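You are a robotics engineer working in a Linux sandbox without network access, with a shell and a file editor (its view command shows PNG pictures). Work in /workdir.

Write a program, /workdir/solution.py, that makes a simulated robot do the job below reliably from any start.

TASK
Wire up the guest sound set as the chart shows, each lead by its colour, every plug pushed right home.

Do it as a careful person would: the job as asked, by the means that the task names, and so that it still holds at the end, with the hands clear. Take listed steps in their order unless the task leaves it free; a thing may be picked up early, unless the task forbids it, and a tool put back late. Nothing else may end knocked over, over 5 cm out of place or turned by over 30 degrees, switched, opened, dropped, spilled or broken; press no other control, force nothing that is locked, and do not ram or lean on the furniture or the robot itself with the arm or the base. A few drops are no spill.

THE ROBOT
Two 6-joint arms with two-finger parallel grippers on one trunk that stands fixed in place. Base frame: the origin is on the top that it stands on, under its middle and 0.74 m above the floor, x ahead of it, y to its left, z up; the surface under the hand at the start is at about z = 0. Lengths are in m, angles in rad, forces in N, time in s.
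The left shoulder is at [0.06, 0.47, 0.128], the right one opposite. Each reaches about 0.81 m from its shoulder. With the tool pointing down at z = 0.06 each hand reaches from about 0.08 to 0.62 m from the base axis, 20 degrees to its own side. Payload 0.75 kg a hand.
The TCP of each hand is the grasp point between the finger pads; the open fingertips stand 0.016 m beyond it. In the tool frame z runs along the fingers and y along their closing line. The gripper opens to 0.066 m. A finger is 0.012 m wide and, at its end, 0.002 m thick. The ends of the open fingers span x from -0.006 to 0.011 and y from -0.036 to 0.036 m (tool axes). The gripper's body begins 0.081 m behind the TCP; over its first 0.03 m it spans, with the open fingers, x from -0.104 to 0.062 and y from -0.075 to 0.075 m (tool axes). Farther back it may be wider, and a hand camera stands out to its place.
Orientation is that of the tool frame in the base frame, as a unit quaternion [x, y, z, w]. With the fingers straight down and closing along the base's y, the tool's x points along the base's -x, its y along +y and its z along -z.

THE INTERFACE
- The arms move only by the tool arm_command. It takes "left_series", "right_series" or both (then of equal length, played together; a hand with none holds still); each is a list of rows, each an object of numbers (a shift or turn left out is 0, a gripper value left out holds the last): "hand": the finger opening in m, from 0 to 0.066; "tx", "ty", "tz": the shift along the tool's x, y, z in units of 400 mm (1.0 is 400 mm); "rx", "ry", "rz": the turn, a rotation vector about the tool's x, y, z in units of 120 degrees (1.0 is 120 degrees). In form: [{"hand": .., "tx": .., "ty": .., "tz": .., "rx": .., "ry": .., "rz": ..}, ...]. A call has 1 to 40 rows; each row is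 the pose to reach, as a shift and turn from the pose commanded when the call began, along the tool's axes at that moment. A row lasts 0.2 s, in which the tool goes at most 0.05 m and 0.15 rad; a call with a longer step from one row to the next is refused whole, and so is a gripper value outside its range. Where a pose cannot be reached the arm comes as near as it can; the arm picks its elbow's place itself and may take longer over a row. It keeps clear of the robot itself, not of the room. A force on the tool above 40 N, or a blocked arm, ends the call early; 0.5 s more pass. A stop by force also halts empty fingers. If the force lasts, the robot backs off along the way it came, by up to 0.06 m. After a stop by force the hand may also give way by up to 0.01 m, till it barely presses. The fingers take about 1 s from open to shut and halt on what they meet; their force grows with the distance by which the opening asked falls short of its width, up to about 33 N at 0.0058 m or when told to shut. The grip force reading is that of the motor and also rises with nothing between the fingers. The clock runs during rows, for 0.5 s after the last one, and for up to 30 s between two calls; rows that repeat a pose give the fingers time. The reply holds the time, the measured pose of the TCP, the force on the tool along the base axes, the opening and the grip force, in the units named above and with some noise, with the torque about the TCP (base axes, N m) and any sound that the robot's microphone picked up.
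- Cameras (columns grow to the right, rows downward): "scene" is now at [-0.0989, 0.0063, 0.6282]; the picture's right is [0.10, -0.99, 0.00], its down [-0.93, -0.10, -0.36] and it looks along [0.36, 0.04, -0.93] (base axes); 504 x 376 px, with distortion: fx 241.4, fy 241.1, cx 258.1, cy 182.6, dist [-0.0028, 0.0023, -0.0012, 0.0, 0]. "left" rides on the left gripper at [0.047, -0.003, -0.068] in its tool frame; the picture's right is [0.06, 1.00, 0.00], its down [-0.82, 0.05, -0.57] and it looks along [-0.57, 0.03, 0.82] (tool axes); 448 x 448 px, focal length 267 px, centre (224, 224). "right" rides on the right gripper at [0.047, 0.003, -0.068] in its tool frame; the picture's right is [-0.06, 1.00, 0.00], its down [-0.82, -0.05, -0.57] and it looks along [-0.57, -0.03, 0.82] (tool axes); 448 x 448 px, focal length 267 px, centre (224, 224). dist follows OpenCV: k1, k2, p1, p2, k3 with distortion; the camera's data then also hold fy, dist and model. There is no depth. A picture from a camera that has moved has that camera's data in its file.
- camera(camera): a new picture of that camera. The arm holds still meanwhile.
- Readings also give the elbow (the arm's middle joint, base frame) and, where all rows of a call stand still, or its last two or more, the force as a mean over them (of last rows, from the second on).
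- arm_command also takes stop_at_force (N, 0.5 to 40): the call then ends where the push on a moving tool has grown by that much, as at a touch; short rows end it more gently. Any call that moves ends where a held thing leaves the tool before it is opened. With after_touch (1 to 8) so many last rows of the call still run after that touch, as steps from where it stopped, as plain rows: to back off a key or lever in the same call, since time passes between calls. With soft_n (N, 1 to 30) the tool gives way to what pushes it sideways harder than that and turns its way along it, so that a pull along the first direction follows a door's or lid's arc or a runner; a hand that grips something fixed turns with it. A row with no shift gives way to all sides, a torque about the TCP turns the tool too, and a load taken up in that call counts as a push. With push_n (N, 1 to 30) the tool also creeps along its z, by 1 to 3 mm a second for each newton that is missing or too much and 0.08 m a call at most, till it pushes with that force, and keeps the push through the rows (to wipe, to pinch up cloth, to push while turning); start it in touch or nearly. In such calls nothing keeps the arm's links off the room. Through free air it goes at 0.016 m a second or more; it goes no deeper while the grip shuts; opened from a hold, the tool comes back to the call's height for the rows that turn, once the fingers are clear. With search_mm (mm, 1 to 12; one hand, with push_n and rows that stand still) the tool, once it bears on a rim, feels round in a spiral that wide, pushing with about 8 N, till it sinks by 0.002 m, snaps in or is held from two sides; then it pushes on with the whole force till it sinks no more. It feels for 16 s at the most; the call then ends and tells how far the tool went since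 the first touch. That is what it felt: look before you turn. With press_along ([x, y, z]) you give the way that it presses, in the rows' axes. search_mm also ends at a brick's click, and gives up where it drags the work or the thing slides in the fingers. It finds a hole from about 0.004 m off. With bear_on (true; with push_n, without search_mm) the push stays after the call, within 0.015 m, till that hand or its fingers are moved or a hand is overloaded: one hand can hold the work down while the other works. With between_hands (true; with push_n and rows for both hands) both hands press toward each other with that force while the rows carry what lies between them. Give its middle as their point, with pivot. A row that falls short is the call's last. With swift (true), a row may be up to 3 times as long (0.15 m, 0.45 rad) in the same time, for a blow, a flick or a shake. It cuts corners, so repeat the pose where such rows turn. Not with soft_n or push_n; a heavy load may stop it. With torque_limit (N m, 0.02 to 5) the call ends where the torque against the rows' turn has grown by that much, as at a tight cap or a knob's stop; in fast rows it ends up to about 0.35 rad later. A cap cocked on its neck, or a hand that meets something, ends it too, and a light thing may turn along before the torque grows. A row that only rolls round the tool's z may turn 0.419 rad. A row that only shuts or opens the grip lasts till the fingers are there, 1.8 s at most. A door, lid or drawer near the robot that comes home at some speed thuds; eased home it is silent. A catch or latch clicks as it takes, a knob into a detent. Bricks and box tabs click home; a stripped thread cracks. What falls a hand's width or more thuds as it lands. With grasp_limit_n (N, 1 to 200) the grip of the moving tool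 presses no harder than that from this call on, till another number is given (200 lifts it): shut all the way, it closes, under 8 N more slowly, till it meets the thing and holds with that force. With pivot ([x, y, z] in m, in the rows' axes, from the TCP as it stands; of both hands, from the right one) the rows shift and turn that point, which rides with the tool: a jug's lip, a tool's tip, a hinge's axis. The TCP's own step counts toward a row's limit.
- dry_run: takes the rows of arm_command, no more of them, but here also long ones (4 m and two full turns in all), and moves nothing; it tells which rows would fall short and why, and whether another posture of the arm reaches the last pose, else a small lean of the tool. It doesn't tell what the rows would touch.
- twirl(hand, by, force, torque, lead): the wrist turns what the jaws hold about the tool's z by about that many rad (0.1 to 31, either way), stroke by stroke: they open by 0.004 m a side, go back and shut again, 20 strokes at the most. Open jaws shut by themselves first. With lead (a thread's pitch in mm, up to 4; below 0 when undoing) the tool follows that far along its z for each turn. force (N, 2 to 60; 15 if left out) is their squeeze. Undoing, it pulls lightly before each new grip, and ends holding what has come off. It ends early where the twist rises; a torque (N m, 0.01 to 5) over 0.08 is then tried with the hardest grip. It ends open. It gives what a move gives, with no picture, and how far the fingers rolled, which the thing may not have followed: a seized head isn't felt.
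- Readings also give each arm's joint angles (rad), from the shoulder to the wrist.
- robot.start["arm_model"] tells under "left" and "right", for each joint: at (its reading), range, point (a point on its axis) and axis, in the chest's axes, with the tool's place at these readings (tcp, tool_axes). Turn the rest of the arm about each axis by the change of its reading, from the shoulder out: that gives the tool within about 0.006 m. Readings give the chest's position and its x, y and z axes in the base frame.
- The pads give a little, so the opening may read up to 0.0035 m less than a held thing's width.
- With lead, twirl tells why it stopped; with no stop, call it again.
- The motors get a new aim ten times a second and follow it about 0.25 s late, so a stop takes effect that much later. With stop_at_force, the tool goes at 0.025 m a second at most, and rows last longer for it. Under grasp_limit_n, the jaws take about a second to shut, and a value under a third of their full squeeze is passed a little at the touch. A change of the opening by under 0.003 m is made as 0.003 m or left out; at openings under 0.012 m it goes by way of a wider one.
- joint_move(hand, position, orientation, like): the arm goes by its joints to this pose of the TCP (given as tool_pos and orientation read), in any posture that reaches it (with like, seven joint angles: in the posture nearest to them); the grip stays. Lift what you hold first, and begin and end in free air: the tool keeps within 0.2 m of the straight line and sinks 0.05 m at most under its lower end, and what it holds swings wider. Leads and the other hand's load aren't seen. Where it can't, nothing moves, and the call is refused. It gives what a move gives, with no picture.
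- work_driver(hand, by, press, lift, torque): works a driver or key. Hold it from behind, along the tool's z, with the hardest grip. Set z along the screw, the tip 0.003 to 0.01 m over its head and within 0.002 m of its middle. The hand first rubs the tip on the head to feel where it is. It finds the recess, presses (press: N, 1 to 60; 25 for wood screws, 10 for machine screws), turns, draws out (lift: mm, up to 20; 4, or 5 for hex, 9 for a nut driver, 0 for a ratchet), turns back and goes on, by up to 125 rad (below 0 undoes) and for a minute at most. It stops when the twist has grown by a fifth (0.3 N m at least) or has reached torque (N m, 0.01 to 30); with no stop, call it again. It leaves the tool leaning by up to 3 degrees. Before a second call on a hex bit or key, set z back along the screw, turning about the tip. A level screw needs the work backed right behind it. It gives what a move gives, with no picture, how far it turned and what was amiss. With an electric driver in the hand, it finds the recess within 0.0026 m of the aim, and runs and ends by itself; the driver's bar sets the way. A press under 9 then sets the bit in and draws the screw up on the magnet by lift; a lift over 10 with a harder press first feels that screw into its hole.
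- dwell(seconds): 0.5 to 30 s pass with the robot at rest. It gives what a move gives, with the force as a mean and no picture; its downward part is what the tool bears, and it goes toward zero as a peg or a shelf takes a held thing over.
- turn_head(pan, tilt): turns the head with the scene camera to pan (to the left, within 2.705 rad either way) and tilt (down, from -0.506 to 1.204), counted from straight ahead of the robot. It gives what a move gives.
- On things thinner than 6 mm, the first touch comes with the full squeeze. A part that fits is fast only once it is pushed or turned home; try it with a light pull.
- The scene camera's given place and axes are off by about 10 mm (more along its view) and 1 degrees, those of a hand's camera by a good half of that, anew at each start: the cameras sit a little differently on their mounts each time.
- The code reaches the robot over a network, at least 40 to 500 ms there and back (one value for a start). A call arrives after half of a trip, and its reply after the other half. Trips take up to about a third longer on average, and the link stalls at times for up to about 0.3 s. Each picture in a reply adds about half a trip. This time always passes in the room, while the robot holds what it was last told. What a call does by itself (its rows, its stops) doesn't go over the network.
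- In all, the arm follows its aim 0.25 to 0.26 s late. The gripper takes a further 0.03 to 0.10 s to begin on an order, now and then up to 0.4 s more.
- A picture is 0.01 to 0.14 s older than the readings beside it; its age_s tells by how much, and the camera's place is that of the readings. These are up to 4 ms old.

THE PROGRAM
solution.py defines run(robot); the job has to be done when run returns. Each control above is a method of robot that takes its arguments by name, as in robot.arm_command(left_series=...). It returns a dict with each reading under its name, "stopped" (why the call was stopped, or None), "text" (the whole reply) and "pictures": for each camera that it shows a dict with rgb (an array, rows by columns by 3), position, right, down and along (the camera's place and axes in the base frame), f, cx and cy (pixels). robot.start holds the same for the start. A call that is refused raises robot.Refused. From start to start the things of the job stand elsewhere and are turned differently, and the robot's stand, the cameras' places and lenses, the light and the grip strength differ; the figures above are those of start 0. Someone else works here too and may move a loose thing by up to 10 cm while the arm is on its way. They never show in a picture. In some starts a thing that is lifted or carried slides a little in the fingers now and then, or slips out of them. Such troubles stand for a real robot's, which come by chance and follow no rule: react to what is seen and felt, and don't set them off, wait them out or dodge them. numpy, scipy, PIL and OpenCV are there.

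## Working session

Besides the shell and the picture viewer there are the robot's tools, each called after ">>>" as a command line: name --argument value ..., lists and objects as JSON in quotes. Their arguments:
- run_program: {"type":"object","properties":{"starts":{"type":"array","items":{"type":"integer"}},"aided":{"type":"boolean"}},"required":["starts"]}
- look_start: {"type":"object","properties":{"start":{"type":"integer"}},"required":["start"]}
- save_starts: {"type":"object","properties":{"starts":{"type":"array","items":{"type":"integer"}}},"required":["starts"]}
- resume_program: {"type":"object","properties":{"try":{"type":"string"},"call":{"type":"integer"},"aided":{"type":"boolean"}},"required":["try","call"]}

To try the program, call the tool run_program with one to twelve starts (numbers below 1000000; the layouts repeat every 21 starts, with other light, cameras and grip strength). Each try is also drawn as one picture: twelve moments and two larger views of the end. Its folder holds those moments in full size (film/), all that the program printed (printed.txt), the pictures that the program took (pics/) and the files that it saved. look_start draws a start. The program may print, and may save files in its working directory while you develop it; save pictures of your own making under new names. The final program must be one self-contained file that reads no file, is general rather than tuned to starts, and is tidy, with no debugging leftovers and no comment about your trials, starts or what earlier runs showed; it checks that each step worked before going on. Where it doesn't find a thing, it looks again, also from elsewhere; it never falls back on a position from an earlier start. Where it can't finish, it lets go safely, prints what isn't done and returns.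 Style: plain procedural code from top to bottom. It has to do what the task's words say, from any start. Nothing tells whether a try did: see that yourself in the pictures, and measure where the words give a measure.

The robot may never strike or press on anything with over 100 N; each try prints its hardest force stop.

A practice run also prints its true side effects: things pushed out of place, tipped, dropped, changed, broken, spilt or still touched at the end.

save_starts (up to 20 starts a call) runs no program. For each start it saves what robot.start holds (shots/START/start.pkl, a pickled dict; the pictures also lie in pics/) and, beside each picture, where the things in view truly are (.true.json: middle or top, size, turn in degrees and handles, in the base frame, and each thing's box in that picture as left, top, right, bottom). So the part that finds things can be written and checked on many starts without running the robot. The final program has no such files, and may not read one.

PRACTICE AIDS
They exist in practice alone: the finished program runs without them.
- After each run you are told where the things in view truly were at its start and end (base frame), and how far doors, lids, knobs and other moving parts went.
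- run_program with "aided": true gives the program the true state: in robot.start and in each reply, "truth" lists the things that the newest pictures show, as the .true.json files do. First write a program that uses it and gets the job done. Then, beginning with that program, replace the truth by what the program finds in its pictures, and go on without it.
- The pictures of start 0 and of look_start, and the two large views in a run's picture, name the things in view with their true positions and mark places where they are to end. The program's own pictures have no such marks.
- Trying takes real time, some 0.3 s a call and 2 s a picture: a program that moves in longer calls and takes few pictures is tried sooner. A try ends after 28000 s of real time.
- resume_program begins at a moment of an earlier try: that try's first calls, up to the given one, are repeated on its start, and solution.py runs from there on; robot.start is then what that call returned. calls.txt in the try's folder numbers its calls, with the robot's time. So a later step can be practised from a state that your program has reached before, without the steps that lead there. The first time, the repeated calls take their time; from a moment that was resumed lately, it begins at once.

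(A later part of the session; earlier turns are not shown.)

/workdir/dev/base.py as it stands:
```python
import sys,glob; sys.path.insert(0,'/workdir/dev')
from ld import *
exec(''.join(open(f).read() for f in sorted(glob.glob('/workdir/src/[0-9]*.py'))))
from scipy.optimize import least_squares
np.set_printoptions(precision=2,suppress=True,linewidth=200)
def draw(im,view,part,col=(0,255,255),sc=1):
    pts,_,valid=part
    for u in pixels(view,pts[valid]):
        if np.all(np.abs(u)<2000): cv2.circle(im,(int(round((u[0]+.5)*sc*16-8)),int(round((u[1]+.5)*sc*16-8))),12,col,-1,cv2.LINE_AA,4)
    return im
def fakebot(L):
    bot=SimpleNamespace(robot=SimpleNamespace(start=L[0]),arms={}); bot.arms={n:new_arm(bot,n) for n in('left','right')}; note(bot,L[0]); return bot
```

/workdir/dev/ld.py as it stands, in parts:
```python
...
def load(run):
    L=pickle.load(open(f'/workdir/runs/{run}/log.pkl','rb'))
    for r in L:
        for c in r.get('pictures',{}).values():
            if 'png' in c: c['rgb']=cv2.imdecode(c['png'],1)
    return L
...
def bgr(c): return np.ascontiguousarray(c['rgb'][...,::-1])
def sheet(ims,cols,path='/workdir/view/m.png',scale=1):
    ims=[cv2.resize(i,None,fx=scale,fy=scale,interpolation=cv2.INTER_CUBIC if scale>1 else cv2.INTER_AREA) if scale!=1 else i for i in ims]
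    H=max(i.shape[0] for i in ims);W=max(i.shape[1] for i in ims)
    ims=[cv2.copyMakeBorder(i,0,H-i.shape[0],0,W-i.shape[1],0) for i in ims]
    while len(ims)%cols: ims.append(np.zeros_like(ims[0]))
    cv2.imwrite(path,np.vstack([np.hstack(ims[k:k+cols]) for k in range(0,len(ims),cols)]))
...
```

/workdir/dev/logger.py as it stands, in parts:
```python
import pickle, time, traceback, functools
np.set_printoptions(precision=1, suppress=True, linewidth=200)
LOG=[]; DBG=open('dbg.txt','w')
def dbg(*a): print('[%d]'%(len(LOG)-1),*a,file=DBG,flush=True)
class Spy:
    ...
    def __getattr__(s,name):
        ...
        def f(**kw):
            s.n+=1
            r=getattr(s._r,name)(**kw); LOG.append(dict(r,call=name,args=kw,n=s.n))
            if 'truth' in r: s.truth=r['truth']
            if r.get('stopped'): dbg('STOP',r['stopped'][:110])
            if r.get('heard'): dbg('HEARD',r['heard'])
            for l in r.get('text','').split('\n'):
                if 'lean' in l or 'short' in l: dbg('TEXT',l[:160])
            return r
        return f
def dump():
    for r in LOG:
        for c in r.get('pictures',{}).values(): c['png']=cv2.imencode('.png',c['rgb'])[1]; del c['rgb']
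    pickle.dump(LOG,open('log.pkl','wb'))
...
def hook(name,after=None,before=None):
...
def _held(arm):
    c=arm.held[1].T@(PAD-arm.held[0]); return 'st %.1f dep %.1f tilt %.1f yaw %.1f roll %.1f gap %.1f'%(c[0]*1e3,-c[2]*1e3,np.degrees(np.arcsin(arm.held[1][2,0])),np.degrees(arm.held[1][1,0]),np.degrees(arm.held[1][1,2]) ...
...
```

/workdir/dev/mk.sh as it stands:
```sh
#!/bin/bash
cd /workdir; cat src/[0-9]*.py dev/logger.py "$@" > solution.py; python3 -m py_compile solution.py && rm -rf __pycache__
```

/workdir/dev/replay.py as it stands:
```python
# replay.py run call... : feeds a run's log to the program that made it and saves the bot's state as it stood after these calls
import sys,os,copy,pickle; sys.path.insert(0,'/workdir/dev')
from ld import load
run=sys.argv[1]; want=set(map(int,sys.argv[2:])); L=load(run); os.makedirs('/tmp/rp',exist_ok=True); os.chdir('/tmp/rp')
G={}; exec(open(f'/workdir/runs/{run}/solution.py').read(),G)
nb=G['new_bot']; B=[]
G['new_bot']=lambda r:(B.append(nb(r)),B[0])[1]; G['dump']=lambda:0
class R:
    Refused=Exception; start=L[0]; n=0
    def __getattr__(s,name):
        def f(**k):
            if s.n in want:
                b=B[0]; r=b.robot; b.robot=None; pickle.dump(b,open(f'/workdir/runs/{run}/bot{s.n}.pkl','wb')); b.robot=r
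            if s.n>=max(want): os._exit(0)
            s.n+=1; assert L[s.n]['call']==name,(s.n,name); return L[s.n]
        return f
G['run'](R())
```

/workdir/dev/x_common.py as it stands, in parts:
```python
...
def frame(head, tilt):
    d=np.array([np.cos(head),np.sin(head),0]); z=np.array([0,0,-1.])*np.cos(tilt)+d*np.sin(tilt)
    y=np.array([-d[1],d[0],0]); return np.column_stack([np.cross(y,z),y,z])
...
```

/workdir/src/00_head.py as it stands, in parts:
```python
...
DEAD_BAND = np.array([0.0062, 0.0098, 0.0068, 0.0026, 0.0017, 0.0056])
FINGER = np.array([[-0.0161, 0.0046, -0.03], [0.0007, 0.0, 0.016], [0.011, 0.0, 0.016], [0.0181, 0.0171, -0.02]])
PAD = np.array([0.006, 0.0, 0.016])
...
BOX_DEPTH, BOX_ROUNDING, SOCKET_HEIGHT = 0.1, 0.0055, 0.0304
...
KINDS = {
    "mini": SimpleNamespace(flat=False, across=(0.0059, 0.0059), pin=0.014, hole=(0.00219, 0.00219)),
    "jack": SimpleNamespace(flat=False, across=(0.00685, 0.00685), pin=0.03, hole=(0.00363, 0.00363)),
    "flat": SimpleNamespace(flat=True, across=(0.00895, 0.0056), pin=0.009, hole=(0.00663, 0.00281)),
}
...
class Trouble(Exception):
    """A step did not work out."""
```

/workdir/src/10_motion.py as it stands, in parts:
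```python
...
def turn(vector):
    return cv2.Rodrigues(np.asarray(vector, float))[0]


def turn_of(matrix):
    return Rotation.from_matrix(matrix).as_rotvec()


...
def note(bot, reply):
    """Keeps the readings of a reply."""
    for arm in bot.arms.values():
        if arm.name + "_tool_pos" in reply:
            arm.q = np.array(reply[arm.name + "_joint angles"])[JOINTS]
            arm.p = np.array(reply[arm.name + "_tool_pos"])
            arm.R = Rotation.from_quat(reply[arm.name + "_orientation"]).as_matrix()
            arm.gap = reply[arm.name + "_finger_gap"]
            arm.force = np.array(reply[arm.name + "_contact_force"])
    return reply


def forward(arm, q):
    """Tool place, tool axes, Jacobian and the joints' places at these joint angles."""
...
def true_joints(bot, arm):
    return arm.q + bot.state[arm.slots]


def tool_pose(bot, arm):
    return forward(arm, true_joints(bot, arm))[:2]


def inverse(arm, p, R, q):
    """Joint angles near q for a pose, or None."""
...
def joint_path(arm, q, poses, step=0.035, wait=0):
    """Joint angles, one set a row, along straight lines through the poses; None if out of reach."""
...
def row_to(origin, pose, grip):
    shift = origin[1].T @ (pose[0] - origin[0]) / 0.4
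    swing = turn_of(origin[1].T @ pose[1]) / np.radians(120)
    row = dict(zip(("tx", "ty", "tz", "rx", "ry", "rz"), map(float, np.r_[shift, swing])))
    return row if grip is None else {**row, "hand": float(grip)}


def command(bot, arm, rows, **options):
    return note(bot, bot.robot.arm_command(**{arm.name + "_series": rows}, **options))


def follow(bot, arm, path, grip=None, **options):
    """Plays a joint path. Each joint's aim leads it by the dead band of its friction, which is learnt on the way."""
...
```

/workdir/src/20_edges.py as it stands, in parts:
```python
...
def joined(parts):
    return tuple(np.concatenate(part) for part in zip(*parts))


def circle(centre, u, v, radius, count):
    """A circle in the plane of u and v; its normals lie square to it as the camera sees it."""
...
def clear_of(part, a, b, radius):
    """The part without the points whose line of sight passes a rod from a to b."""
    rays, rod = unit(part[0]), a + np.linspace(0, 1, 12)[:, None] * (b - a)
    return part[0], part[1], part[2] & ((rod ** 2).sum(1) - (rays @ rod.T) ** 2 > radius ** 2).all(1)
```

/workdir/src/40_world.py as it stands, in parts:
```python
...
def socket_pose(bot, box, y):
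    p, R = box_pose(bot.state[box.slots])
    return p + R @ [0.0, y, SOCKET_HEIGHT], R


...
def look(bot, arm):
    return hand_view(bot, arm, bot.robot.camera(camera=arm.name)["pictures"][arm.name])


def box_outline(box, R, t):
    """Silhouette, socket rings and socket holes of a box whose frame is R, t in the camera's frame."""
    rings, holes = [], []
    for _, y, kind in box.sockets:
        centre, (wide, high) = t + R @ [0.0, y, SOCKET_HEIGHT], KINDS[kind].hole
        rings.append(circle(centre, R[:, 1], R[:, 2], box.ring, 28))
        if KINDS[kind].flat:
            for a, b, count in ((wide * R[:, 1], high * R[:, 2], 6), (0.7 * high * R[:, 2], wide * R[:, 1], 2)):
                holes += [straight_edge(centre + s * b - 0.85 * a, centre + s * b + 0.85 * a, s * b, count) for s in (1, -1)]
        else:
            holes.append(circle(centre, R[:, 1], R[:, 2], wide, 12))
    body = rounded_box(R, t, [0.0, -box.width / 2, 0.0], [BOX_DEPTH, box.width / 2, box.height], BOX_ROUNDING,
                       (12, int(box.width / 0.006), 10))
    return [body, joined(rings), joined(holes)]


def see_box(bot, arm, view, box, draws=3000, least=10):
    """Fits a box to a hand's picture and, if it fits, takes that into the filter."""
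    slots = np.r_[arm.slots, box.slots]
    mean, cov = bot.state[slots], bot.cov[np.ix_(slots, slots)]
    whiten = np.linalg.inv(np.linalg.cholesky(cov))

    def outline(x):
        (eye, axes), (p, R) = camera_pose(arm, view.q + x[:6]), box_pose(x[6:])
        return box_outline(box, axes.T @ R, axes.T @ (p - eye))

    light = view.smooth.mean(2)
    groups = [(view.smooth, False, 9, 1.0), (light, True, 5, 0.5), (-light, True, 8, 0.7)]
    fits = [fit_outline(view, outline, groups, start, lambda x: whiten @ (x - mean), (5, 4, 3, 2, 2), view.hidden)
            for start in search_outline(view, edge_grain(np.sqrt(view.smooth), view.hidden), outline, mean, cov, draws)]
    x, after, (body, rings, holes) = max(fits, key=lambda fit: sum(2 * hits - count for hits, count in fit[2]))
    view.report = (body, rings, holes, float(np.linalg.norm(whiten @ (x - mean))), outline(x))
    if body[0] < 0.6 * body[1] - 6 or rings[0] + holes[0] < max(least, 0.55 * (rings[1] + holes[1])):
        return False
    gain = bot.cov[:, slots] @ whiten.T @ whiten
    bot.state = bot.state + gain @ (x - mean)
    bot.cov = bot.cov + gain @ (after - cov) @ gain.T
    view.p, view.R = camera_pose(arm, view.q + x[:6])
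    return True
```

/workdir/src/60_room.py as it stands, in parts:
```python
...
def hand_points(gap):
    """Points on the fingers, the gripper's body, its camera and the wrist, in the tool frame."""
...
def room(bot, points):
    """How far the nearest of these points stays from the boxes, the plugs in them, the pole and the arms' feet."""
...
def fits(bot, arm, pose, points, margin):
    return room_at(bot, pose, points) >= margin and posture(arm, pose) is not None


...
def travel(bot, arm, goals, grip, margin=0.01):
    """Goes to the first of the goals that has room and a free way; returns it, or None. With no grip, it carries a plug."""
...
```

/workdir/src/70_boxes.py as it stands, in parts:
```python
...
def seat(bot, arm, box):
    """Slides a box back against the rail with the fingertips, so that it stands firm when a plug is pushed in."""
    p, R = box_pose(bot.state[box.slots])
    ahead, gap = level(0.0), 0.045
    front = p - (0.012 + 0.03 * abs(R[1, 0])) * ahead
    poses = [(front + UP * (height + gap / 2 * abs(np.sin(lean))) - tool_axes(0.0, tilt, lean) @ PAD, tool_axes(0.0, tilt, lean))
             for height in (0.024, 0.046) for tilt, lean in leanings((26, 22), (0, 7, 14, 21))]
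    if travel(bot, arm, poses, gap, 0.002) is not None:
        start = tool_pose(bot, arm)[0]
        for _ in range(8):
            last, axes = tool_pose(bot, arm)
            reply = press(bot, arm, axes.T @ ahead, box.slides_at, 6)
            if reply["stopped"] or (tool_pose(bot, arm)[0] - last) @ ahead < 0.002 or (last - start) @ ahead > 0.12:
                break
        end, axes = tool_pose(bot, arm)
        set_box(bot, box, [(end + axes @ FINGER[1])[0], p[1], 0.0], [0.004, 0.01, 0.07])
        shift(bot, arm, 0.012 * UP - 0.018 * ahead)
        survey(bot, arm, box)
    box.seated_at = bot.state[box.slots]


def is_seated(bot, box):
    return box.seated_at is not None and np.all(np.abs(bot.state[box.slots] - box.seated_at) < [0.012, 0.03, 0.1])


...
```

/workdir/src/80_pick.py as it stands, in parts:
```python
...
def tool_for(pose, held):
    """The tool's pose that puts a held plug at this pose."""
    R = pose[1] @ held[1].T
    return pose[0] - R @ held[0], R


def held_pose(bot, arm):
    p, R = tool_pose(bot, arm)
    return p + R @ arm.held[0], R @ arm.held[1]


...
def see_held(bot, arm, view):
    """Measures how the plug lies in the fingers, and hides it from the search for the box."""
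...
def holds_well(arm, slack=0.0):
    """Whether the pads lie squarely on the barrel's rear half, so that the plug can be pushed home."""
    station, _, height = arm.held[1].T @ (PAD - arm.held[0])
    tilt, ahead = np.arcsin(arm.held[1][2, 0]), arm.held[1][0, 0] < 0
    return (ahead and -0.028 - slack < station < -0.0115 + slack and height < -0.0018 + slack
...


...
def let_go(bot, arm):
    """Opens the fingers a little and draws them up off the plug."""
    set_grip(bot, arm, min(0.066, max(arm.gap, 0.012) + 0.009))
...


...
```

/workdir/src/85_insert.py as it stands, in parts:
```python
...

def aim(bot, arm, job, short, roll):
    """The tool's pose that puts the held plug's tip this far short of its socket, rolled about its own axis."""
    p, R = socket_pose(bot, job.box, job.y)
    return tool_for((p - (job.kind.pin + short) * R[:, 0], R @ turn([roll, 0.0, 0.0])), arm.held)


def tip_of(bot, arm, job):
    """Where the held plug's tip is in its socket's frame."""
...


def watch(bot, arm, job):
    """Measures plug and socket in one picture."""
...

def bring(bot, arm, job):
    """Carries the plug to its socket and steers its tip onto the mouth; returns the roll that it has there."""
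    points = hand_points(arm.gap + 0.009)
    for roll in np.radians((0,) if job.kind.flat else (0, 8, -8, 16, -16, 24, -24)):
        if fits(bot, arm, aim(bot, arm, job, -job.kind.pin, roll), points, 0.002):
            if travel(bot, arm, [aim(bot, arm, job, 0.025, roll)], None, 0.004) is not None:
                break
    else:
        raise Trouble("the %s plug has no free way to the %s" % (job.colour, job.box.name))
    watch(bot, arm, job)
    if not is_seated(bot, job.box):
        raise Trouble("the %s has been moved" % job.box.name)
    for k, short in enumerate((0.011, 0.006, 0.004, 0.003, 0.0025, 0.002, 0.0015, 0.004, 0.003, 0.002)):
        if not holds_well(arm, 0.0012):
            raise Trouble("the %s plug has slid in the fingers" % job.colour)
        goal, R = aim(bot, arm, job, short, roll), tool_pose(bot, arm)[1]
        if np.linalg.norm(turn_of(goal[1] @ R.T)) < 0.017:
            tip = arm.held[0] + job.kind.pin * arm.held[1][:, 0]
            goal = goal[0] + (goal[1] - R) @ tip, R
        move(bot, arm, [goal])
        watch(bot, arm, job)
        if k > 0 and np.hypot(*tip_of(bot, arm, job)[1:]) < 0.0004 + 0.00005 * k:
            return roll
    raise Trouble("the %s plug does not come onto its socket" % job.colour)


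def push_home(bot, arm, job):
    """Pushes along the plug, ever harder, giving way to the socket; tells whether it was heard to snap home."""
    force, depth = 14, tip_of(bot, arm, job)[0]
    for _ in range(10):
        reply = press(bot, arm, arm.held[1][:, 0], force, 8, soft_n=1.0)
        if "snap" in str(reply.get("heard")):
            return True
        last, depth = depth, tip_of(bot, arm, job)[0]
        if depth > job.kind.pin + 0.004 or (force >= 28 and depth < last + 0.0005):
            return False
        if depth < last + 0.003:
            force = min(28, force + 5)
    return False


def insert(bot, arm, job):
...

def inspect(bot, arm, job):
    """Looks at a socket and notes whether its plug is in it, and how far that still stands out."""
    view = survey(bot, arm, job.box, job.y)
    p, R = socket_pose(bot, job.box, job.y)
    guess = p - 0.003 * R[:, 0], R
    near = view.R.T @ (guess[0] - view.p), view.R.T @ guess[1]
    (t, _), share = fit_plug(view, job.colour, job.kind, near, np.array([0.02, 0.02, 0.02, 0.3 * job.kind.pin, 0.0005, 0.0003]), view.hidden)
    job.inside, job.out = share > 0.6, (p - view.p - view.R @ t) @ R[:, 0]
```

```bash
cd /workdir && cat >> dev/stiff2.py <<'E'
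A=np.c_[E,np.ones(len(E))]; W=np.linalg.lstsq(A,T,rcond=None)[0]; print(W[:6].T.round(0)); print((T-A@W).std(0),T.std(0))
import matplotlib; matplotlib.use('Agg'); import matplotlib.pyplot as plt
f,ax=plt.subplots(2,3,figsize=(12,6))
for j in range(6): ax.flat[j].scatter(E[:,j],T[:,j],c=np.arange(len(E)),s=12)
f.savefig('/workdir/view/m.png',dpi=70)
E
python3 dev/stiff2.py 2>&1 | tail -9; python3 - <<'E'
import sys; sys.path.insert(0,'/workdir/dev')
from ld import *
L=load('016_start12')
for r in L[1:10]: print(r['left_contact_force'],r.get('left_mean force'),r['left_moment'],r['time'])
E
```

```text
 [ 14.  -2.  14.  32.  -0.  15.]
 [ -6. -46.  68.   2.  51.  -1.]
 [ -7.  -2.  -4.  14.   1.  15.]]
[0.181 0.561 0.602 0.082 0.197 0.064] [0.834 1.268 1.519 0.448 0.683 0.204]
Traceback (most recent call last):
  File "/workdir/dev/stiff2.py", line 23, in <module>
    import matplotlib; matplotlib.use('Agg'); import matplotlib.pyplot as plt
    ^^^^^^^^^^^^^^^^^
ModuleNotFoundError: No module named 'matplotlib'
[-11.0, 0.1, -3.5] [-11.92, 0.75, -3.81] [-0.01, 0.35, -0.03] 168.6
[-6.0, 1.5, 2.9] [-5.48, -0.18, 3.16] [-0.03, -0.11, 0.08] 170.3
[-5.2, -4.1, -3.9] [-5.85, -4.08, -4.1] [-0.1, 0.26, 0.09] 172.0
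[-15.7, 3.5, -1.0] [-14.82, 3.28, -1.11] [-0.06, 0.03, 0.03] 173.7
[-2.2, -2.8, 2.4] [-3.21, -2.51, 2.88] [0.11, -0.05, -0.14] 175.4
[-8.9, 2.7, -1.1] [-8.47, 2.78, -0.48] [-0.05, 0.25, 0.22] 177.1
[-10.2, 0.1, 7.4] [-10.76, -0.29, 6.44] [-0.11, 0.17, 0.21] 178.8
[-7.1, 3.1, 4.3] [-7.55, 3.65, 4.85] [0.3, 0.11, -0.14] 180.5
[-9.8, -2.5, 0.0] [-10.41, -2.73, 0.67] [-0.29, 0.24, 0.2] 182.2
```

```bash
cd /workdir && cat > dev/x10.py <<'E'
STIFF=np.array([80,200,220,42,60,20.])
def state(bot,arm,job):
    p,R=held_pose(bot,arm); s,S=socket_pose(bot,job.box,job.y); pad=S.T@(p-.018*R[:,0]-s)
    return 'tip %.1f pad %s rot %s F %s'%(tip_of(bot,arm,job)[0]*1e3,pad[1:]*1e3,np.degrees(turn_of(S.T@R)),arm.force)
def thrust(bot,arm,job,pics=False):
    axis=socket_pose(bot,job.box,job.y)[1][:,0]; blocked=False
    for k in range(26):
        d=tip_of(bot,arm,job)[0]; q=true_joints(bot,arm)
        step=0.0005 if blocked else 0.003
        goal=inverse(arm,*aim(bot,arm,job,-d-step,0.0),q)
        if blocked: goal=goal+forward(arm,q)[2][:3].T@axis*2.5/STIFF
        ok=follow(bot,arm,[goal]); blocked=tip_of(bot,arm,job)[0]-d<0.001
        dbg(k,'B' if blocked else ' ',state(bot,arm,job))
        if pics and k%3==2:
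            v=look(bot,arm); h=arm.held; see_held(bot,arm,v); dbg('     held',_held(arm)); arm.held=h
        if LOG[-1].get('heard') or not ok or -arm.force@axis>27 or d>job.kind.pin+.003: break
def run(robot):
    robot=Spy(robot); bot=pickle.load(open('/workdir/runs/015_start12/bot%d.pkl'%CALL,'rb')); bot.robot=robot; arm=[a for a in bot.arms.values() if a.held][0]; job=arm.job
    try:
        thrust(bot,arm,job,True); job.inside=True; let_go(bot,arm); inspect(bot,arm,job)
    finally: dump(); print(open('dbg.txt').read())
E
echo CALL=79 > dev/c.py; dev/mk.sh dev/c.py dev/x10.py
```

```text
(no output)
```

>>> resume_program --try "015_start12" --call 79 --aided true

```text
start 12: the program ran to its end; ended at 196 s after 31 calls; force stops 0; side effects: none; picture: runs/017_start12/film.png
truly, at the start (base frame, m): yellow lead middle [0.129, 0.25, 0.003]; yellow plug middle [0.134, 0.106, 0.006], turned -170.0 degrees; yellow plug middle [0.175, 0.113, 0.006], turned -170.0 degrees; red lead middle [0.231, 0.188, 0.003]; red plug middle [0.248, 0.038, 0.007], turned -166.0 degrees; red plug middle [0.288, 0.048, 0.007], turned -165.0 degrees; blue lead middle [0.217, -0.299, 0.003]; blue plug middle [0.23, -0.148, 0.007], turned -13.0 degrees; blue plug middle [0.272, -0.157, 0.007], turned -13.0 degrees; purple lead middle [0.107, -0.198, 0.003]; purple plug middle [0.096, -0.057, 0.006], turned -4.0 degrees; purple plug middle [0.138, -0.061, 0.006], turned -4.0 degrees; mic preamp middle [0.322, 0.21, 0.037], turned -88.0 degrees; headphone amp middle [0.359, -0.178, 0.037], turned -99.0 degrees; audio interface middle [0.379, 0.014, 0.039], turned -90.0 degrees; field recorder middle [0.346, -0.313, 0.031], turned -108.0 degrees
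truly, at the end (base frame, m): yellow lead middle [0.104, 0.244, 0.003]; yellow plug middle [0.134, 0.106, 0.006], turned -170.0 degrees; yellow plug middle [0.174, 0.117, 0.006], turned -159.0 degrees; red lead middle [0.177, 0.262, 0.007]; red plug middle [0.23, 0.123, 0.007], turned -149.0 degrees; red plug middle [0.325, 0.21, 0.03], turned -90.0 degrees; blue lead middle [0.217, -0.299, 0.003]; blue plug middle [0.23, -0.148, 0.007], turned -13.0 degrees; blue plug middle [0.272, -0.157, 0.007], turned -13.0 degrees; purple lead middle [0.107, -0.198, 0.003]; purple plug middle [0.096, -0.057, 0.006], turned -4.0 degrees; purple plug middle [0.138, -0.061, 0.006], turned -4.0 degrees; mic preamp middle [0.38, 0.211, 0.037], turned -90.0 degrees; jingle player middle [0.381, 0.335, 0.032], turned -90.0 degrees; audio interface middle [0.381, 0.014, 0.039], turned -90.0 degrees; field recorder middle [0.381, -0.322, 0.031], turned -90.0 degrees
[1] 0   tip -0.7 pad [ 1.1 -0.5] rot [-0.   0.3 -0.1] F [-2.5  2.8  0.1]
[2] 1   tip 2.1 pad [-1.6  0.9] rot [-0.2  0.1  0. ] F [-3.2  4.8  0.7]
[3] 2   tip 5.3 pad [-0.2  0.2] rot [-0.1 -0.   0. ] F [-4.9  3.5  0.5]
[4]      held st -15.8 dep 5.6 tilt 14.5 yaw 0.4 roll -0.0 gap 12.6
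[5] 3   tip 8.0 pad [0.  0.4] rot [-0.2 -0.1  0.2] F [-2.8  2.9  0. ]
[6] 4   tip 9.6 pad [-0.3 -1.1] rot [0.5 0.3 0.1] F [-5.5  4.2  2.6]
[7] 5   tip 10.9 pad [ 0.1 -0.4] rot [-0.2  0.3 -0.2] F [-1.3 -2.9 -2.2]
[8]      held st -15.9 dep 5.6 tilt 13.0 yaw 0.6 roll -0.0 gap 12.6
[9] 6 B tip 11.8 pad [ 0.  -0.8] rot [-0.1 -0.  -0.2] F [-9.2  5.6  2.1]
[10] 7   tip 15.8 pad [-0.5  0.5] rot [ 0.1 -0.4 -0.1] F [-6.5  3.7 -2.8]
[11] 8   tip 17.6 pad [ 0. -0.] rot [-0.   0.1 -0. ] F [-8.8  5.3  0.1]
[12]      held st -15.9 dep 5.4 tilt 14.2 yaw 0.2 roll -0.0 gap 12.6
[13] 9 B tip 17.9 pad [ 0.6 -0.5] rot [ 0.2  0.2 -0.2] F [-10.5   5.5   2.2]
[14] 10 B tip 18.7 pad [0.1 0.1] rot [ 0.1  0.  -0.2] F [-11.3   1.5  -4.6]
[15] 11 B tip 18.7 pad [0.  0.1] rot [0.  0.  0.2] F [-14.9   5.6  -5.4]
[16]      held st -15.8 dep 5.4 tilt 14.8 yaw 0.3 roll -0.0 gap 12.6
[17] 12 B tip 19.6 pad [-0.1  0.6] rot [ 0.  -0.  -0.1] F [-15.9   2.8  -3.7]
[18] 13   tip 27.6 pad [0.8 0.7] rot [-0.3 -1.2 -0.4] F [-13.6   2.9  -2.5]
[19] HEARD snap
[19] 14   tip 30.3 pad [-0.4  1.5] rot [-0.2  0.2  0.4] F [-15.5   6.3  -0.6]
[20]      held st -15.7 dep 5.1 tilt 14.9 yaw 0.1 roll 0.0 gap 12.6
[21] 15 B tip 30.8 pad [0.4 0.2] rot [ 0.3  0.4 -0.3] F [-21.6   8.1   4.7]
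[22] 16   tip 32.4 pad [-0.1  0.6] rot [-0.  -0.1  0.5] F [-17.2   0.9   1.3]
[23] 17 B tip 33.3 pad [ 0.4 -0.5] rot [ 0.2 -0.  -0.1] F [-23.8   8.4   6.8]
[24]      held st -12.7 dep 5.7 tilt 13.4 yaw 0.5 roll 0.0 gap 12.6
[25] 18 B tip 34.0 pad [ 0.3 -0.4] rot [ 0.2  0.  -0.4] F [-21.9   5.   -2. ]
[29] see_box mic preamp False ((57, 63), (21, 28), (0, 12)) 1.0 [325.4 210.7  -0.6]
[31] see_box mic preamp True ((69, 74), (22, 28), (0, 12)) 0.2 [324.6 210.1  -0.9]
[31] INSPECT red mic preamp True out -0.3 (66, 66) [(array([325., 210.,  30.]), -90.0, 90)] [(array([380., 211.,  37.]), -90.0, 0)]
```

```bash
cd /workdir
python3 - <<'E'
s=open('/workdir/src/00_head.py').read()
s=s.replace("FINGER = ","STIFFNESS = np.array([80.0, 200.0, 220.0, 42.0, 60.0, 20.0])\nFINGER = ",1)
open('/workdir/src/00_head.py','w').write(s)

s=open('/workdir/src/10_motion.py').read()
s=s.replace('''            arm.force = np.array(reply[arm.name + "_contact_force"])
''','''            arm.force = np.array(reply.get(arm.name + "_mean force", reply[arm.name + "_contact_force"]))
            arm.moment = np.array(reply[arm.name + "_moment"])
    bot.heard = str(reply.get("heard"))
''')
s=s.rstrip('\n')+'''


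def relax(bot, arm):
    """Takes the strain out of the joints, so that the hand stays where it is when it comes free."""
    for _ in range(4):
        p, R, jacobian, _ = forward(arm, arm.q)
        give = jacobian.T @ np.r_[arm.force, arm.moment] / STIFFNESS
        path = [forward(arm, arm.q + give * share)[:2] for share in (0.3, 0.6, 0.9, 0.9, 0.9)]
        command(bot, arm, [row_to((p, R), pose, None) for pose in path])
        if np.linalg.norm(arm.force) < 3:
            break
    arm.slack = np.zeros(6)


'''
open('/workdir/src/10_motion.py','w').write(s)

s=open('/workdir/src/40_world.py').read()
s=s.replace('''def box_outline(box, R, t):
    """Silhouette, socket rings and socket holes of a box whose frame is R, t in the camera's frame."""
    rings, holes = [], []
    for _, y, kind in box.sockets:
        centre, (wide, high) = t + R @ [0.0, y, SOCKET_HEIGHT], KINDS[kind].hole
        rings.append(circle(centre, R[:, 1], R[:, 2], box.ring, 28))
''','''def box_outline(box, R, t, plugged=()):
    """Silhouette, socket rings and socket holes of a box whose frame is R, t in the camera's frame."""
    rings, holes = [], []
    for _, y, kind in box.sockets:
        centre, (wide, high) = t + R @ [0.0, y, SOCKET_HEIGHT], KINDS[kind].hole
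        rings.append(circle(centre, R[:, 1], R[:, 2], box.ring, 28))
''')
s=s.replace('''    return [body, joined(rings), joined(holes)]
''','''    parts = [body, joined(rings), joined(holes)]
    for job in plugged:
        centre = t + R @ [0.0, job.y, SOCKET_HEIGHT]
        parts = [clear_of(part, centre, centre - 0.04 * R[:, 0], job.kind.across[0] + 0.001) for part in parts]
    return parts
''')
s=s.replace('''        return box_outline(box, axes.T @ R, axes.T @ (p - eye))
''','''        return box_outline(box, axes.T @ R, axes.T @ (p - eye), [job for job in bot.jobs if job.inside and job.box is box])
''')
s=s.replace("draws=3000, least=10","draws=3000, least=7")
open('/workdir/src/40_world.py','w').write(s)

s=open('/workdir/src/70_boxes.py').read()
s=s.replace('''        end, axes = tool_pose(bot, arm)
''','''        relax(bot, arm)
        end, axes = tool_pose(bot, arm)
''')
open('/workdir/src/70_boxes.py','w').write(s)

s=open('/workdir/src/85_insert.py').read()
a=s.index('def bring'); b=s.index('def inspect')
s=s[:a]+'''def bring(bot, arm, job):
    """Carries the plug to just before its socket; rolls it about its axis if the arm needs the room."""
    points = hand_points(arm.gap + 0.009)
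    for job.roll in np.radians((0,) if job.kind.flat else (0, 8, -8, 16, -16, 24, -24)):
        if fits(bot, arm, aim(bot, arm, job, job.kind.pin), points, 0.002):
            if travel(bot, arm, [aim(bot, arm, job, -0.025)], None, 0.004) is not None:
                break
    else:
        raise Trouble("the %s plug has no free way to the %s" % (job.colour, job.box.name))
    watch(bot, arm, job)
    if not is_seated(bot, job.box):
        raise Trouble("the %s has been moved" % job.box.name)


def step_to(bot, arm, job, depth, aside=(0.0, 0.0), harder=0.0):
    """One step toward a depth on the socket's axis. To push harder, each joint is strained by its share of that force."""
    q, goal = true_joints(bot, arm), aim(bot, arm, job, depth, aside)
    _, R, jacobian, _ = forward(arm, q)
    if np.linalg.norm(turn_of(goal[1] @ R.T)) < 0.014:
        goal = goal[0] + (goal[1] - R) @ (arm.held[0] + job.kind.pin * arm.held[1][:, 0]), R
    path = joint_path(arm, q, [goal], 0.012)
    if path is None:
        raise Trouble("the %s is out of reach" % job.box.name)
    return follow(bot, arm, path + jacobian[:3].T @ held_pose(bot, arm)[1][:, 0] * harder / STIFFNESS)


def steer(bot, arm, job, aside):
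    """Brings the tip onto the socket's mouth. It always goes forward, since joints that turn back land less exactly."""
    for k in range(12):
        if not holds_well(arm, 0.0012):
            raise Trouble("the %s plug has slid in the fingers" % job.colour)
        depth = tip_of(bot, arm, job)[0]
        if depth > -0.0015:
            step_to(bot, arm, job, -0.014, aside)
            depth = tip_of(bot, arm, job)[0]
        step_to(bot, arm, job, depth + max(0.0012, -0.5 * depth - 0.0005), aside)
        watch(bot, arm, job)
        tip = tip_of(bot, arm, job)
        if tip[0] > -0.005 and np.hypot(*(tip[1:] - aside)) < 0.0004 + 0.00005 * k:
            return
    raise Trouble("the %s plug does not come onto its socket" % job.colour)


def thrust(bot, arm, job, until, most, aside):
    """Pushes the plug on along the socket's axis till it snaps, is this deep, or holds out against that force."""
    depth, blocked = tip_of(bot, arm, job)[0], False
    for _ in range(30):
        free = step_to(bot, arm, job, depth + (0.0005 if blocked else 0.003), aside, 2.5 * blocked)
        last, depth = depth, tip_of(bot, arm, job)[0]
        blocked = depth < last + 0.001
        if "snap" in bot.heard:
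            return True
        if not free or depth > until or (blocked and -arm.force @ held_pose(bot, arm)[1][:, 0] > most):
            break
    return False


def insert(bot, arm, job):
    bring(bot, arm, job)
    steer(bot, arm, job, np.zeros(2))
    job.inside = True
    thrust(bot, arm, job, job.kind.pin + 0.003, 27, np.zeros(2))
    relax(bot, arm)
    let_go(bot, arm)


'''+s[b:]
s=s.replace('''def aim(bot, arm, job, short, roll):
    """The tool's pose that puts the held plug's tip this far short of its socket, rolled about its own axis."""
    p, R = socket_pose(bot, job.box, job.y)
    return tool_for((p - (job.kind.pin + short) * R[:, 0], R @ turn([roll, 0.0, 0.0])), arm.held)
''','''def aim(bot, arm, job, depth, aside=(0.0, 0.0)):
    """The tool's pose that puts the held plug's tip this deep into its socket."""
    p, R = socket_pose(bot, job.box, job.y)
    return tool_for((p + R @ [depth - job.kind.pin, *aside], R @ turn([job.roll, 0.0, 0.0])), arm.held)
''')
open('/workdir/src/85_insert.py','w').write(s)
s=open('/workdir/dev/logger.py').read()
s+='''def _state(bot,arm,job):
    p,R=held_pose(bot,arm); s,S=socket_pose(bot,job.box,job.y); pad=S.T@(p-.018*R[:,0]-s)
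    return 'tip %s pad %s rot %s F %s'%(tip_of(bot,arm,job)*1e3,pad[1:]*1e3,np.degrees(turn_of(S.T@R)),arm.force)
hook('step_to',lambda r,bot,arm,job,depth,aside=0,harder=0: depth>-.0005 and dbg('    step','B' if harder else ' ',_state(bot,arm,job)))
hook('relax',lambda r,bot,arm:dbg('  relaxed',arm.force))
hook('steer'); hook('thrust',lambda r,*a:dbg('  THRUST',r))
def snapshot(robot,run,call):
    bot=pickle.load(open('/workdir/runs/%s/bot%d.pkl'%(run,call),'rb')); bot.robot=robot; note(bot,robot.start); return bot
'''
open('/workdir/dev/logger.py','w').write(s)
E
cat > dev/x11.py <<'E'
def run(robot):
    robot=Spy(robot); bot=snapshot(robot,'015_start12',CALL); arm=[a for a in bot.arms.values() if a.held][0]; job=arm.job; job.roll=0
    try:
        for aside in OFFS:
            aside=np.array(aside)/1000; dbg('ASIDE',aside*1000)
            steer(bot,arm,job,aside); thrust(bot,arm,job,.0045,9,aside); print(aside*1000,_state(bot,arm,job))
            relax(bot,arm); step_to(bot,arm,job,-.012); watch(bot,arm,job)
        aside=np.zeros(2); steer(bot,arm,job,aside); job.inside=True; thrust(bot,arm,job,job.kind.pin+.003,27,aside); relax(bot,arm)
        let_go(bot,arm); inspect(bot,arm,job)
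    finally: dump()
E
echo "CALL=142; OFFS=[(0,0),(0.8,0),(-.8,0),(0,.8),(0,-.8),(1.5,0),(-1.5,0),(0,1.5),(0,-1.5)]" > dev/c.py; dev/mk.sh dev/c.py dev/x11.py
```

```text
(no output)
```

>>> resume_program --try "015_start12" --call 142 --aided true

```text
start 12: the program ran to its end; ended at 487 s after 177 calls; force stops 0; side effects: none; picture: runs/018_start12/film.png
truly, at the start (base frame, m): yellow lead middle [0.129, 0.25, 0.003]; yellow plug middle [0.134, 0.106, 0.006], turned -170.0 degrees; yellow plug middle [0.175, 0.113, 0.006], turned -170.0 degrees; red lead middle [0.231, 0.188, 0.003]; red plug middle [0.248, 0.038, 0.007], turned -166.0 degrees; red plug middle [0.288, 0.048, 0.007], turned -165.0 degrees; blue lead middle [0.217, -0.299, 0.003]; blue plug middle [0.23, -0.148, 0.007], turned -13.0 degrees; blue plug middle [0.272, -0.157, 0.007], turned -13.0 degrees; purple lead middle [0.107, -0.198, 0.003]; purple plug middle [0.096, -0.057, 0.006], turned -4.0 degrees; purple plug middle [0.138, -0.061, 0.006], turned -4.0 degrees; mic preamp middle [0.322, 0.21, 0.037], turned -88.0 degrees; headphone amp middle [0.359, -0.178, 0.037], turned -99.0 degrees; audio interface middle [0.379, 0.014, 0.039], turned -90.0 degrees; field recorder middle [0.346, -0.313, 0.031], turned -108.0 degrees
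truly, at the end (base frame, m): yellow lead middle [0.127, 0.276, 0.007]; yellow plug middle [0.128, 0.098, 0.006], turned -151.0 degrees; yellow plug middle [0.313, 0.335, 0.03], turned -90.0 degrees; red lead middle [0.208, 0.201, 0.012]; red plug middle [0.305, 0.046, 0.028], turned -93.0 degrees; red plug middle [0.315, 0.212, 0.03], turned -91.0 degrees; blue lead middle [0.217, -0.299, 0.003]; blue plug middle [0.23, -0.148, 0.007], turned -13.0 degrees; blue plug middle [0.272, -0.157, 0.007], turned -13.0 degrees; purple lead middle [0.107, -0.198, 0.003]; purple plug middle [0.096, -0.057, 0.006], turned -4.0 degrees; purple plug middle [0.138, -0.061, 0.006], turned -4.0 degrees; jingle player middle [0.381, 0.335, 0.032], turned -90.0 degrees; mic preamp middle [0.379, 0.211, 0.037], turned -91.0 degrees; field recorder middle [0.381, -0.322, 0.031], turned -90.0 degrees; audio interface middle [0.381, 0.014, 0.039], turned -90.0 degrees
[0. 0.] tip [ 3.8 -1.7  1.3] pad [-1.4  1.6] rot [-0.1  0.4 -0.5] F [-12.8  -2.4  -1.8]
[0.8 0. ] tip [ 5.2  0.6 -1.2] pad [ 0.5 -1.2] rot [-0.2  0.1  0.2] F [-5.4  3.  -1.6]
[-0.8  0. ] tip [ 5.  -0.7 -1.4] pad [-0.6 -1.3] rot [ 0.3  0.  -0.1] F [-5.8  2.7 -1.4]
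[0.  0.8] tip [ 4.5  0.6 -0. ] pad [0.5 0.1] rot [0.1 0.2 0.2] F [-10.1  -1.   -7.2]
[ 0.  -0.8] tip [ 4.9  0.5 -1.8] pad [ 0.7 -1.6] rot [ 0.   0.3 -0.4] F [-6.7  1.9 -0.4]
[1.5 0. ] tip [ 4.8  0.6 -1.5] pad [ 0.6 -1.5] rot [-0.1  0.1 -0.1] F [-6.3 -1.  -2.5]
[-1.5  0. ] tip [ 4.5 -1.4 -0.7] pad [-1.4 -0.9] rot [-0.  -0.2  0.1] F [-4.3  2.2 -0.6]
[0.  1.5] tip [ 5.2  0.1 -0.2] pad [ 0.4 -0.3] rot [-0.2 -0.2 -0.4] F [-7.7  1.6 -1.6]
[ 0.  -1.5] tip [ 5.4  0.6 -2.2] pad [ 0.5 -1.9] rot [-0.   0.4  0.3] F [-4.5  1.6 -0.7]
```

```bash
cd /workdir && cat runs/018_start12/dbg.txt | sed -e 's/ yaw.*gap [0-9.]*//' -e 's/((.*))//' | cut -c1-120 | awk '/ASIDE/{n++} n==1||n==2||n==4||n>=8'
```

```text
[0] ASIDE [0. 0.]
[2]   watch tip [-12.5   1.    0.5] [ 0.3 -0.4 -0.1] st -17.8 dep 4.8 tilt 14.9 (35, 35)  F [-2.8  2.1 -0.1]
[4]   watch tip [-6.6 -0.6  0.2] [ 0.2 -0.9 -0. ] st -18.1 dep 4.5 tilt 14.4 (35, 35)  F [-3.5  2.  -0.2]
[6]   watch tip [-4.5  0.9 -0.2] [ 0.  -0.2  0.1] st -18.1 dep 4.5 tilt 14.3 (35, 35)  F [-3.6  2.1 -0.8]
[8]   watch tip [-3.6  0.3 -0.3] [0.  0.1 0.2] st -18.0 dep 4.6 tilt 14.6 (35, 35)  F [-4.2  1.3 -0.8]
[10]     step   tip [ 2.7 -1.3  0.1] pad [-1.3  0.3] rot [0.  0.3 0.1] F [-2.7  1.3 -0.9]
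[11]     step   tip [ 3.4 -1.7 -0.1] pad [-1.7  0.2] rot [-0.2  0.4 -0.1] F [-7.2  1.3  0.2]
[12]     step B tip [ 3.3 -1.5  0.7] pad [-1.2  1. ] rot [ 0.1  0.5 -0.5] F [-5.6 -2.6 -4.9]
[13]     step B tip [ 3.8 -1.7  1.3] pad [-1.4  1.6] rot [-0.1  0.4 -0.5] F [-12.8  -2.4  -1.8]
[13]   THRUST False
[14]   relaxed [ 1.1 -1.6 -1. ]
[16]   watch tip [-11.8   0.7   1.3] [-0.2 -0.3  0.2] st -18.2 dep 4.3 tilt 14.0 (37, 37)  F [ 4.7 -3.2 -0.6]
[16] ASIDE [0.8 0. ]
[18]   watch tip [-8.5  0.8 -3. ] [ 0.  -0.5 -0. ] st -18.4 dep 4.0 tilt 13.4 (37, 37)  F [-3.7  1.8  0.1]
[20]   watch tip [-3.5  0.3  0.8] [-0.1 -0.5  0.1] st -18.4 dep 4.0 tilt 13.4 (39, 39)  F [-4.2  1.3 -0.3]
[22]   watch tip [-3.   0.9 -0.4] [-0.  -0.3  0.2] st -18.4 dep 4.1 tilt 13.5 (39, 39)  F [-3.2  0.5  0.5]
[23]     step   tip [0.8 0.7 0.1] pad [ 0.6 -0.1] rot [-0.  -0.3  0.2] F [-3.9  1.2 -0.7]
[24]     step   tip [ 4.   1.1 -0.6] pad [ 1.  -0.7] rot [-0.2 -0.1  0. ] F [-5.3  0.3 -0.3]
[25]     step   tip [ 5.2  0.6 -1.2] pad [ 0.5 -1.2] rot [-0.2  0.1  0.2] F [-5.4  3.  -1.6]
[25]   THRUST False
[26]   relaxed [-1.5 -0.3  0.4]
[28]   watch tip [-11.9   1.9  -1. ] [ 0.1  0.7 -0. ] st -18.3 dep 4.2 tilt 13.8 (37, 37)  F [ 3.4 -1.4 -1.3]
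[52] ASIDE [0.  0.8]
[54]   watch tip [-6.9  2.   0.3] [0.2 0.2 0.2] st -18.4 dep 4.0 tilt 13.4 (39, 39)  F [-3.7  0.8  0.3]
[56]   watch tip [-3.9 -0.   2.3] [0.3 0.2 0.3] st -18.4 dep 4.0 tilt 13.4 (39, 39)  F [-3.7  1.5 -0.8]
[58]   watch tip [-1.8 -1.6  0.6] [0.4 0.5 0.3] st -18.4 dep 4.1 tilt 13.6 (39, 39)  F [-3.6  1.8  0.2]
[60]   watch tip [-1.3 -1.3  1. ] [0.3 0.5 0.2] st -18.4 dep 4.1 tilt 13.6 (39, 39)  F [-2.7  0.4 -0.4]
[63]   watch tip [-8.5  0.3  0.4] [0.4 0.4 0. ] st -18.4 dep 4.1 tilt 13.5 (39, 39)  F [-4.   2.3 -0.8]
[65]   watch tip [-4.3 -0.3  1. ] [0.4 0.4 0.3] st -18.4 dep 4.1 tilt 13.4 (39, 39)  F [-4.   1.4 -1. ]
[67]     step   tip [ 2.7 -0.8  1.7] pad [-0.9  1.9] rot [0.4 0.3 0.2] F [-4.5  2.1 -0.3]
[68]     step   tip [ 3.9  0.8 -0. ] pad [0.7 0.3] rot [0.5 0.6 0.1] F [-4.8  0.7 -0.9]
[69]     step   tip [ 4.1  0.6 -0.8] pad [ 0.6 -0.2] rot [0.5 0.9 0.1] F [-7.6  0.9 -1.3]
[70]     step B tip [ 4.2  0.6 -0.4] pad [ 0.3 -0.2] rot [-0.   0.3  0.6] F [-0.3 -4.6 -5. ]
[71]     step B tip [ 4.5  0.6 -0. ] pad [0.5 0.1] rot [0.1 0.2 0.2] F [-10.1  -1.   -7.2]
[71]   THRUST False
[72]   relaxed [ 0.3 -0.2 -1.3]
[74]   watch tip [-11.6  -1.6  -0. ] [-0.4  2.   0.1] st -18.3 dep 3.7 tilt 15.7 (35, 35)  F [ 3.5 -2.   0. ]
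[110] ASIDE [0.  1.5]
[112]   watch tip [-7.7  0.4  1. ] [0.5 0.3 0.1] st -18.0 dep 4.0 tilt 16.2 (35, 35)  F [-2.8  1.6 -1.5]
[114]   watch tip [-3.6 -1.1  1.8] [0.5 0.7 0.1] st -17.9 dep 4.2 tilt 16.5 (35, 35)  F [-4.1  2.1  0. ]
[116]   watch tip [-3.   0.3  2.4] [ 0.2 -0.4 -0.3] st -18.0 dep 4.1 tilt 16.4 (35, 35)  F [ 3.8 -2.3 -0.4]
[118]   watch tip [-1.4 -0.9  1.1] [ 0.3 -0.4 -0.3] st -17.9 dep 4.1 tilt 16.3 (35, 35)  F [-3.   3.  -0.2]
[121]   watch tip [-7.9  0.4  0.5] [-0.1 -0.7 -0.3] st -18.0 dep 4.0 tilt 16.1 (35, 35)  F [-3.3  0.  -0.1]
[123]   watch tip [-4.2 -0.7  1.3] [-0.2 -0.7 -0.3] st -18.0 dep 4.0 tilt 16.2 (35, 35)  F [-4.3  1.4 -1.1]
[125]   watch tip [-1.9  0.1  1.8] [-0.1 -0.6 -0.3] st -18.0 dep 4.1 tilt 16.2 (35, 35)  F [-4.4  2.6 -0.9]
[126]     step   tip [0.8 0.6 1.8] pad [0.6 1.4] rot [-0.1 -0.6 -0.2] F [-4.6  1.1 -0.7]
[127]     step   tip [ 3.9 -1.6  1. ] pad [-1.5  0.7] rot [-0.2 -0.5 -0.3] F [-5.3  1.8  0.1]
[128]     step   tip [ 5.2  0.1 -0.2] pad [ 0.4 -0.3] rot [-0.2 -0.2 -0.4] F [-7.7  1.6 -1.6]
[128]   THRUST False
[129]   relaxed [ 0.1 -0.5  1.1]
[131]   watch tip [-14.7   3.3  -3.7] [0.8 1.2 0.2] st -18.0 dep 4.0 tilt 16.2 (35, 35)  F [ 4.5 -2.9 -1.4]
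[131] ASIDE [ 0.  -1.5]
[133]   watch tip [-6.3 -1.1 -0.5] [ 0.1 -0.2  0.4] st -18.0 dep 4.0 tilt 16.1 (35, 35)  F [-2.6  1.5  0.5]
[135]   watch tip [-3.6 -1.  -1.7] [-0.2 -0.3  0.3] st -18.0 dep 4.0 tilt 16.2 (35, 35)  F [-3.7  1.1 -0.1]
[137]   watch tip [-1.9  0.5 -1.5] [-0.2 -0.3  0.3] st -18.1 dep 4.0 tilt 16.2 (35, 35)  F [-2.9  1.2  0. ]
[138]     step   tip [ 1.2  0.6 -2.4] pad [ 0.4 -2.5] rot [-0.2 -0.2  0.5] F [-3.4  1.7  0.2]
[139]     step   tip [ 3.7  0.4 -1.9] pad [ 0.3 -1.7] rot [-0.1  0.2  0.2] F [-4.7  1.5  0. ]
[140]     step   tip [ 5.4  0.6 -2.2] pad [ 0.5 -1.9] rot [-0.   0.4  0.3] F [-4.5  1.6 -0.7]
[140]   THRUST False
[141]   relaxed [-1.  -0.5  0.6]
[143]   watch tip [-13.8   1.7  -0.9] [0.3 0.3 0.1] st -18.0 dep 4.0 tilt 16.1 (35, 35)  F [ 3.8 -3.1 -1.4]
[145]   watch tip [-7.   1.3 -0.4] [0.5 0.5 0.1] st -18.1 dep 3.9 tilt 16.1 (35, 35)  F [-2.5  2.8  1.1]
[147]   watch tip [-3.3 -0.9  0.3] [0.5 0.4 0.3] st -18.1 dep 4.0 tilt 16.1 (35, 35)  F [-3.6  1.8  0.3]
[149]   watch tip [-2.5 -0.5  0.5] [0.6 0.4 0.2] st -18.1 dep 4.0 tilt 16.1 (35, 35)  F [-4.4  1.7  0. ]
[151]   watch tip [-0.7 -0.6 -0.4] [0.3 0.5 0.2] st -18.0 dep 4.1 tilt 16.2 (35, 35)  F [-2.4 -0.1 -0.4]
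[154]   watch tip [-9.9  0.1 -0.8] [-0.1  0.4  0. ] st -17.9 dep 4.2 tilt 16.4 (35, 35)  F [-4.3  2.2 -0.1]
[156]   watch tip [-5.2 -0.8 -0.3] [-0.2  0.3 -0.1] st -18.0 dep 4.1 tilt 16.4 (35, 35)  F [-3.8  1.6 -0.4]
[158]   watch tip [-2.3 -0.   0.4] [-0.2  0.2 -0. ] st -18.0 dep 4.0 tilt 16.3 (35, 35)  F [-3.9  2.2 -1. ]
[159]     step   tip [ 0.2  0.9 -0.5] pad [ 0.9 -0.4] rot [-0.2  0.2  0. ] F [-4.3  1.5 -0.7]
[160]     step   tip [ 3.3  0.9 -1.1] pad [ 0.9 -0.9] rot [-0.2  0.3  0.1] F [-4.4  1.4 -0.5]
[161]     step   tip [ 5.  -0.1 -0.8] pad [-0.1 -0.5] rot [-0.1  0.6  0. ] F [-5.9  1.9 -1.5]
[162]     step   tip [ 6.6  0.2 -1.3] pad [ 0.2 -0.8] rot [-0.   0.9 -0. ] F [-7.5  1.4 -3.2]
[163]     step   tip [ 7.9 -0.  -1.5] pad [-0.  -1.2] rot [ 0.3  0.6 -0. ] F [-7.4  4.3 -2.3]
[164]     step   tip [ 8.3  0.1 -0.9] pad [ 0.2 -0.4] rot [ 0.6  0.9 -0.3] F [-10.2   3.1  -5.1]
[165]     step B tip [11.3 -0.2  0. ] pad [-0.3 -0.1] rot [-0.3 -0.2  0.2] F [-3.  -3.2 -5.4]
[166]     step   tip [11.6  0.5 -0.7] pad [ 0.3 -0.7] rot [-0.1  0.   0.3] F [-16.3   3.9  -1.1]
[167]     step B tip [12.   0.3 -0.5] pad [ 0.4 -0.5] rot [ 0.   0.  -0.3] F [-12.8  -0.2 -10.9]
[168]     step B tip [11.6  0.2 -0.2] pad [ 0.5 -0.1] rot [-0.   0.1 -0.5] F [-17.    1.4  -9.7]
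[169]     step B tip [12.6  0.3  0.6] pad [0.1 0.5] rot [-0.2 -0.1  0.2] F [-18.8   2.2  -8.2]
[170]     step B tip [13.5  0.4  0.5] pad [0.3 0.4] rot [-0.  -0.2  0.2] F [-26.6   6.6  -1.4]
[171]     step B tip [16.3 -0.   0.8] pad [-0.3  0.5] rot [-0.  -0.6  0.4] F [-27.4   5.6  -2.8]
[172]     step   tip [17.8  0.   0.7] pad [-0.2  0.3] rot [-0.1 -0.7  0.3] F [-26.4   4.6  -1.1]
[172]   THRUST False
[173]   relaxed [ 0.3 -2.6  0.6]
[177] see_box jingle player True  1.7 [323.8 335.6  -0.3]
[177] INSPECT yellow jingle player True out 4.1 (66, 66) [(array([313., 335.,  30.]), -90.0, 91)] [(array([381., 335.,  
```

```bash
cd /workdir && head -3 runs/018_start12/calls.txt | cut -c1-150; tail -4 runs/018_start12/calls.txt | cut -c1-150; wc -l runs/018_start12/calls.txt
python3 - <<'E'
s=open('/workdir/dev/logger.py').read()
s=s.replace("import pickle, time, traceback, functools","import pickle, time, traceback, functools, copy\nBOT=[]; BASE=[0]")
s=s.replace('''            s.n+=1
''','''            snap(); s.n+=1
''')
s=s.replace("dict(r,call=name,args=kw,n=s.n)","dict(r,call=name,args=kw,n=s.n+BASE[0])")
s=s.replace("'[%d]'%(len(LOG)-1)","'[%d]'%(len(LOG)-1+BASE[0])")
s=s.replace('''def dump():
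''','''def snap():
    if not BOT: return
    b=BOT[0]; o=b.overview
    if o is not None and not hasattr(o,'small'): o.small=dict(png=cv2.imencode('.png',o.rgb.astype('u1'))[1],hid=cv2.imencode('.png',o.hidden.astype('u1'))[1],**{k:getattr(o,k) for k in('f','centre','p','R','wood')})
    memo={id(b.robot):None}
    if o is not None: memo[id(o)]=o.small
    LOG[-1]['bot']=copy.deepcopy(b,memo)
def dump():
    snap()
''')
a=s.index('def snapshot(')
s=s[:a]+'''hook('new_bot',lambda r,*a:BOT.append(r))
def snapshot(robot,run,call):
    import os
    f='/workdir/runs/%s/bot%d.pkl'%(run,call)
    if os.path.exists(f): bot=pickle.load(open(f,'rb'))
    else:
        bot=[r for r in pickle.load(open('/workdir/runs/%s/log.pkl'%run,'rb')) if r.get('n')==call][0]['bot']; o=bot.overview
        if o is not None:
            rgb=cv2.imdecode(o['png'],1).astype('f4'); bot.overview=SimpleNamespace(rgb=rgb,smooth=cv2.GaussianBlur(rgb,(0,0),.7),hidden=cv2.imdecode(o['hid'],0).astype('f4'),**{k:o[k] for k in('f','centre','p','R','wood')})
    bot.robot=robot; note(bot,robot.start); BOT.append(bot); BASE[0]=call; return bot
'''
open('/workdir/dev/logger.py','w').write(s)
E
python3 dev/show.py 018_start12 3 2 crop 100 60 350 330 158 177
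```

```text
1 3.4 s arm_command
2 7.1 s arm_command
3 8.6 s turn_head
316 482.2 s arm_command
317 483.7 s arm_command
318 485.8 s arm_command
319 486.2 s camera
319 runs/018_start12/calls.txt
```

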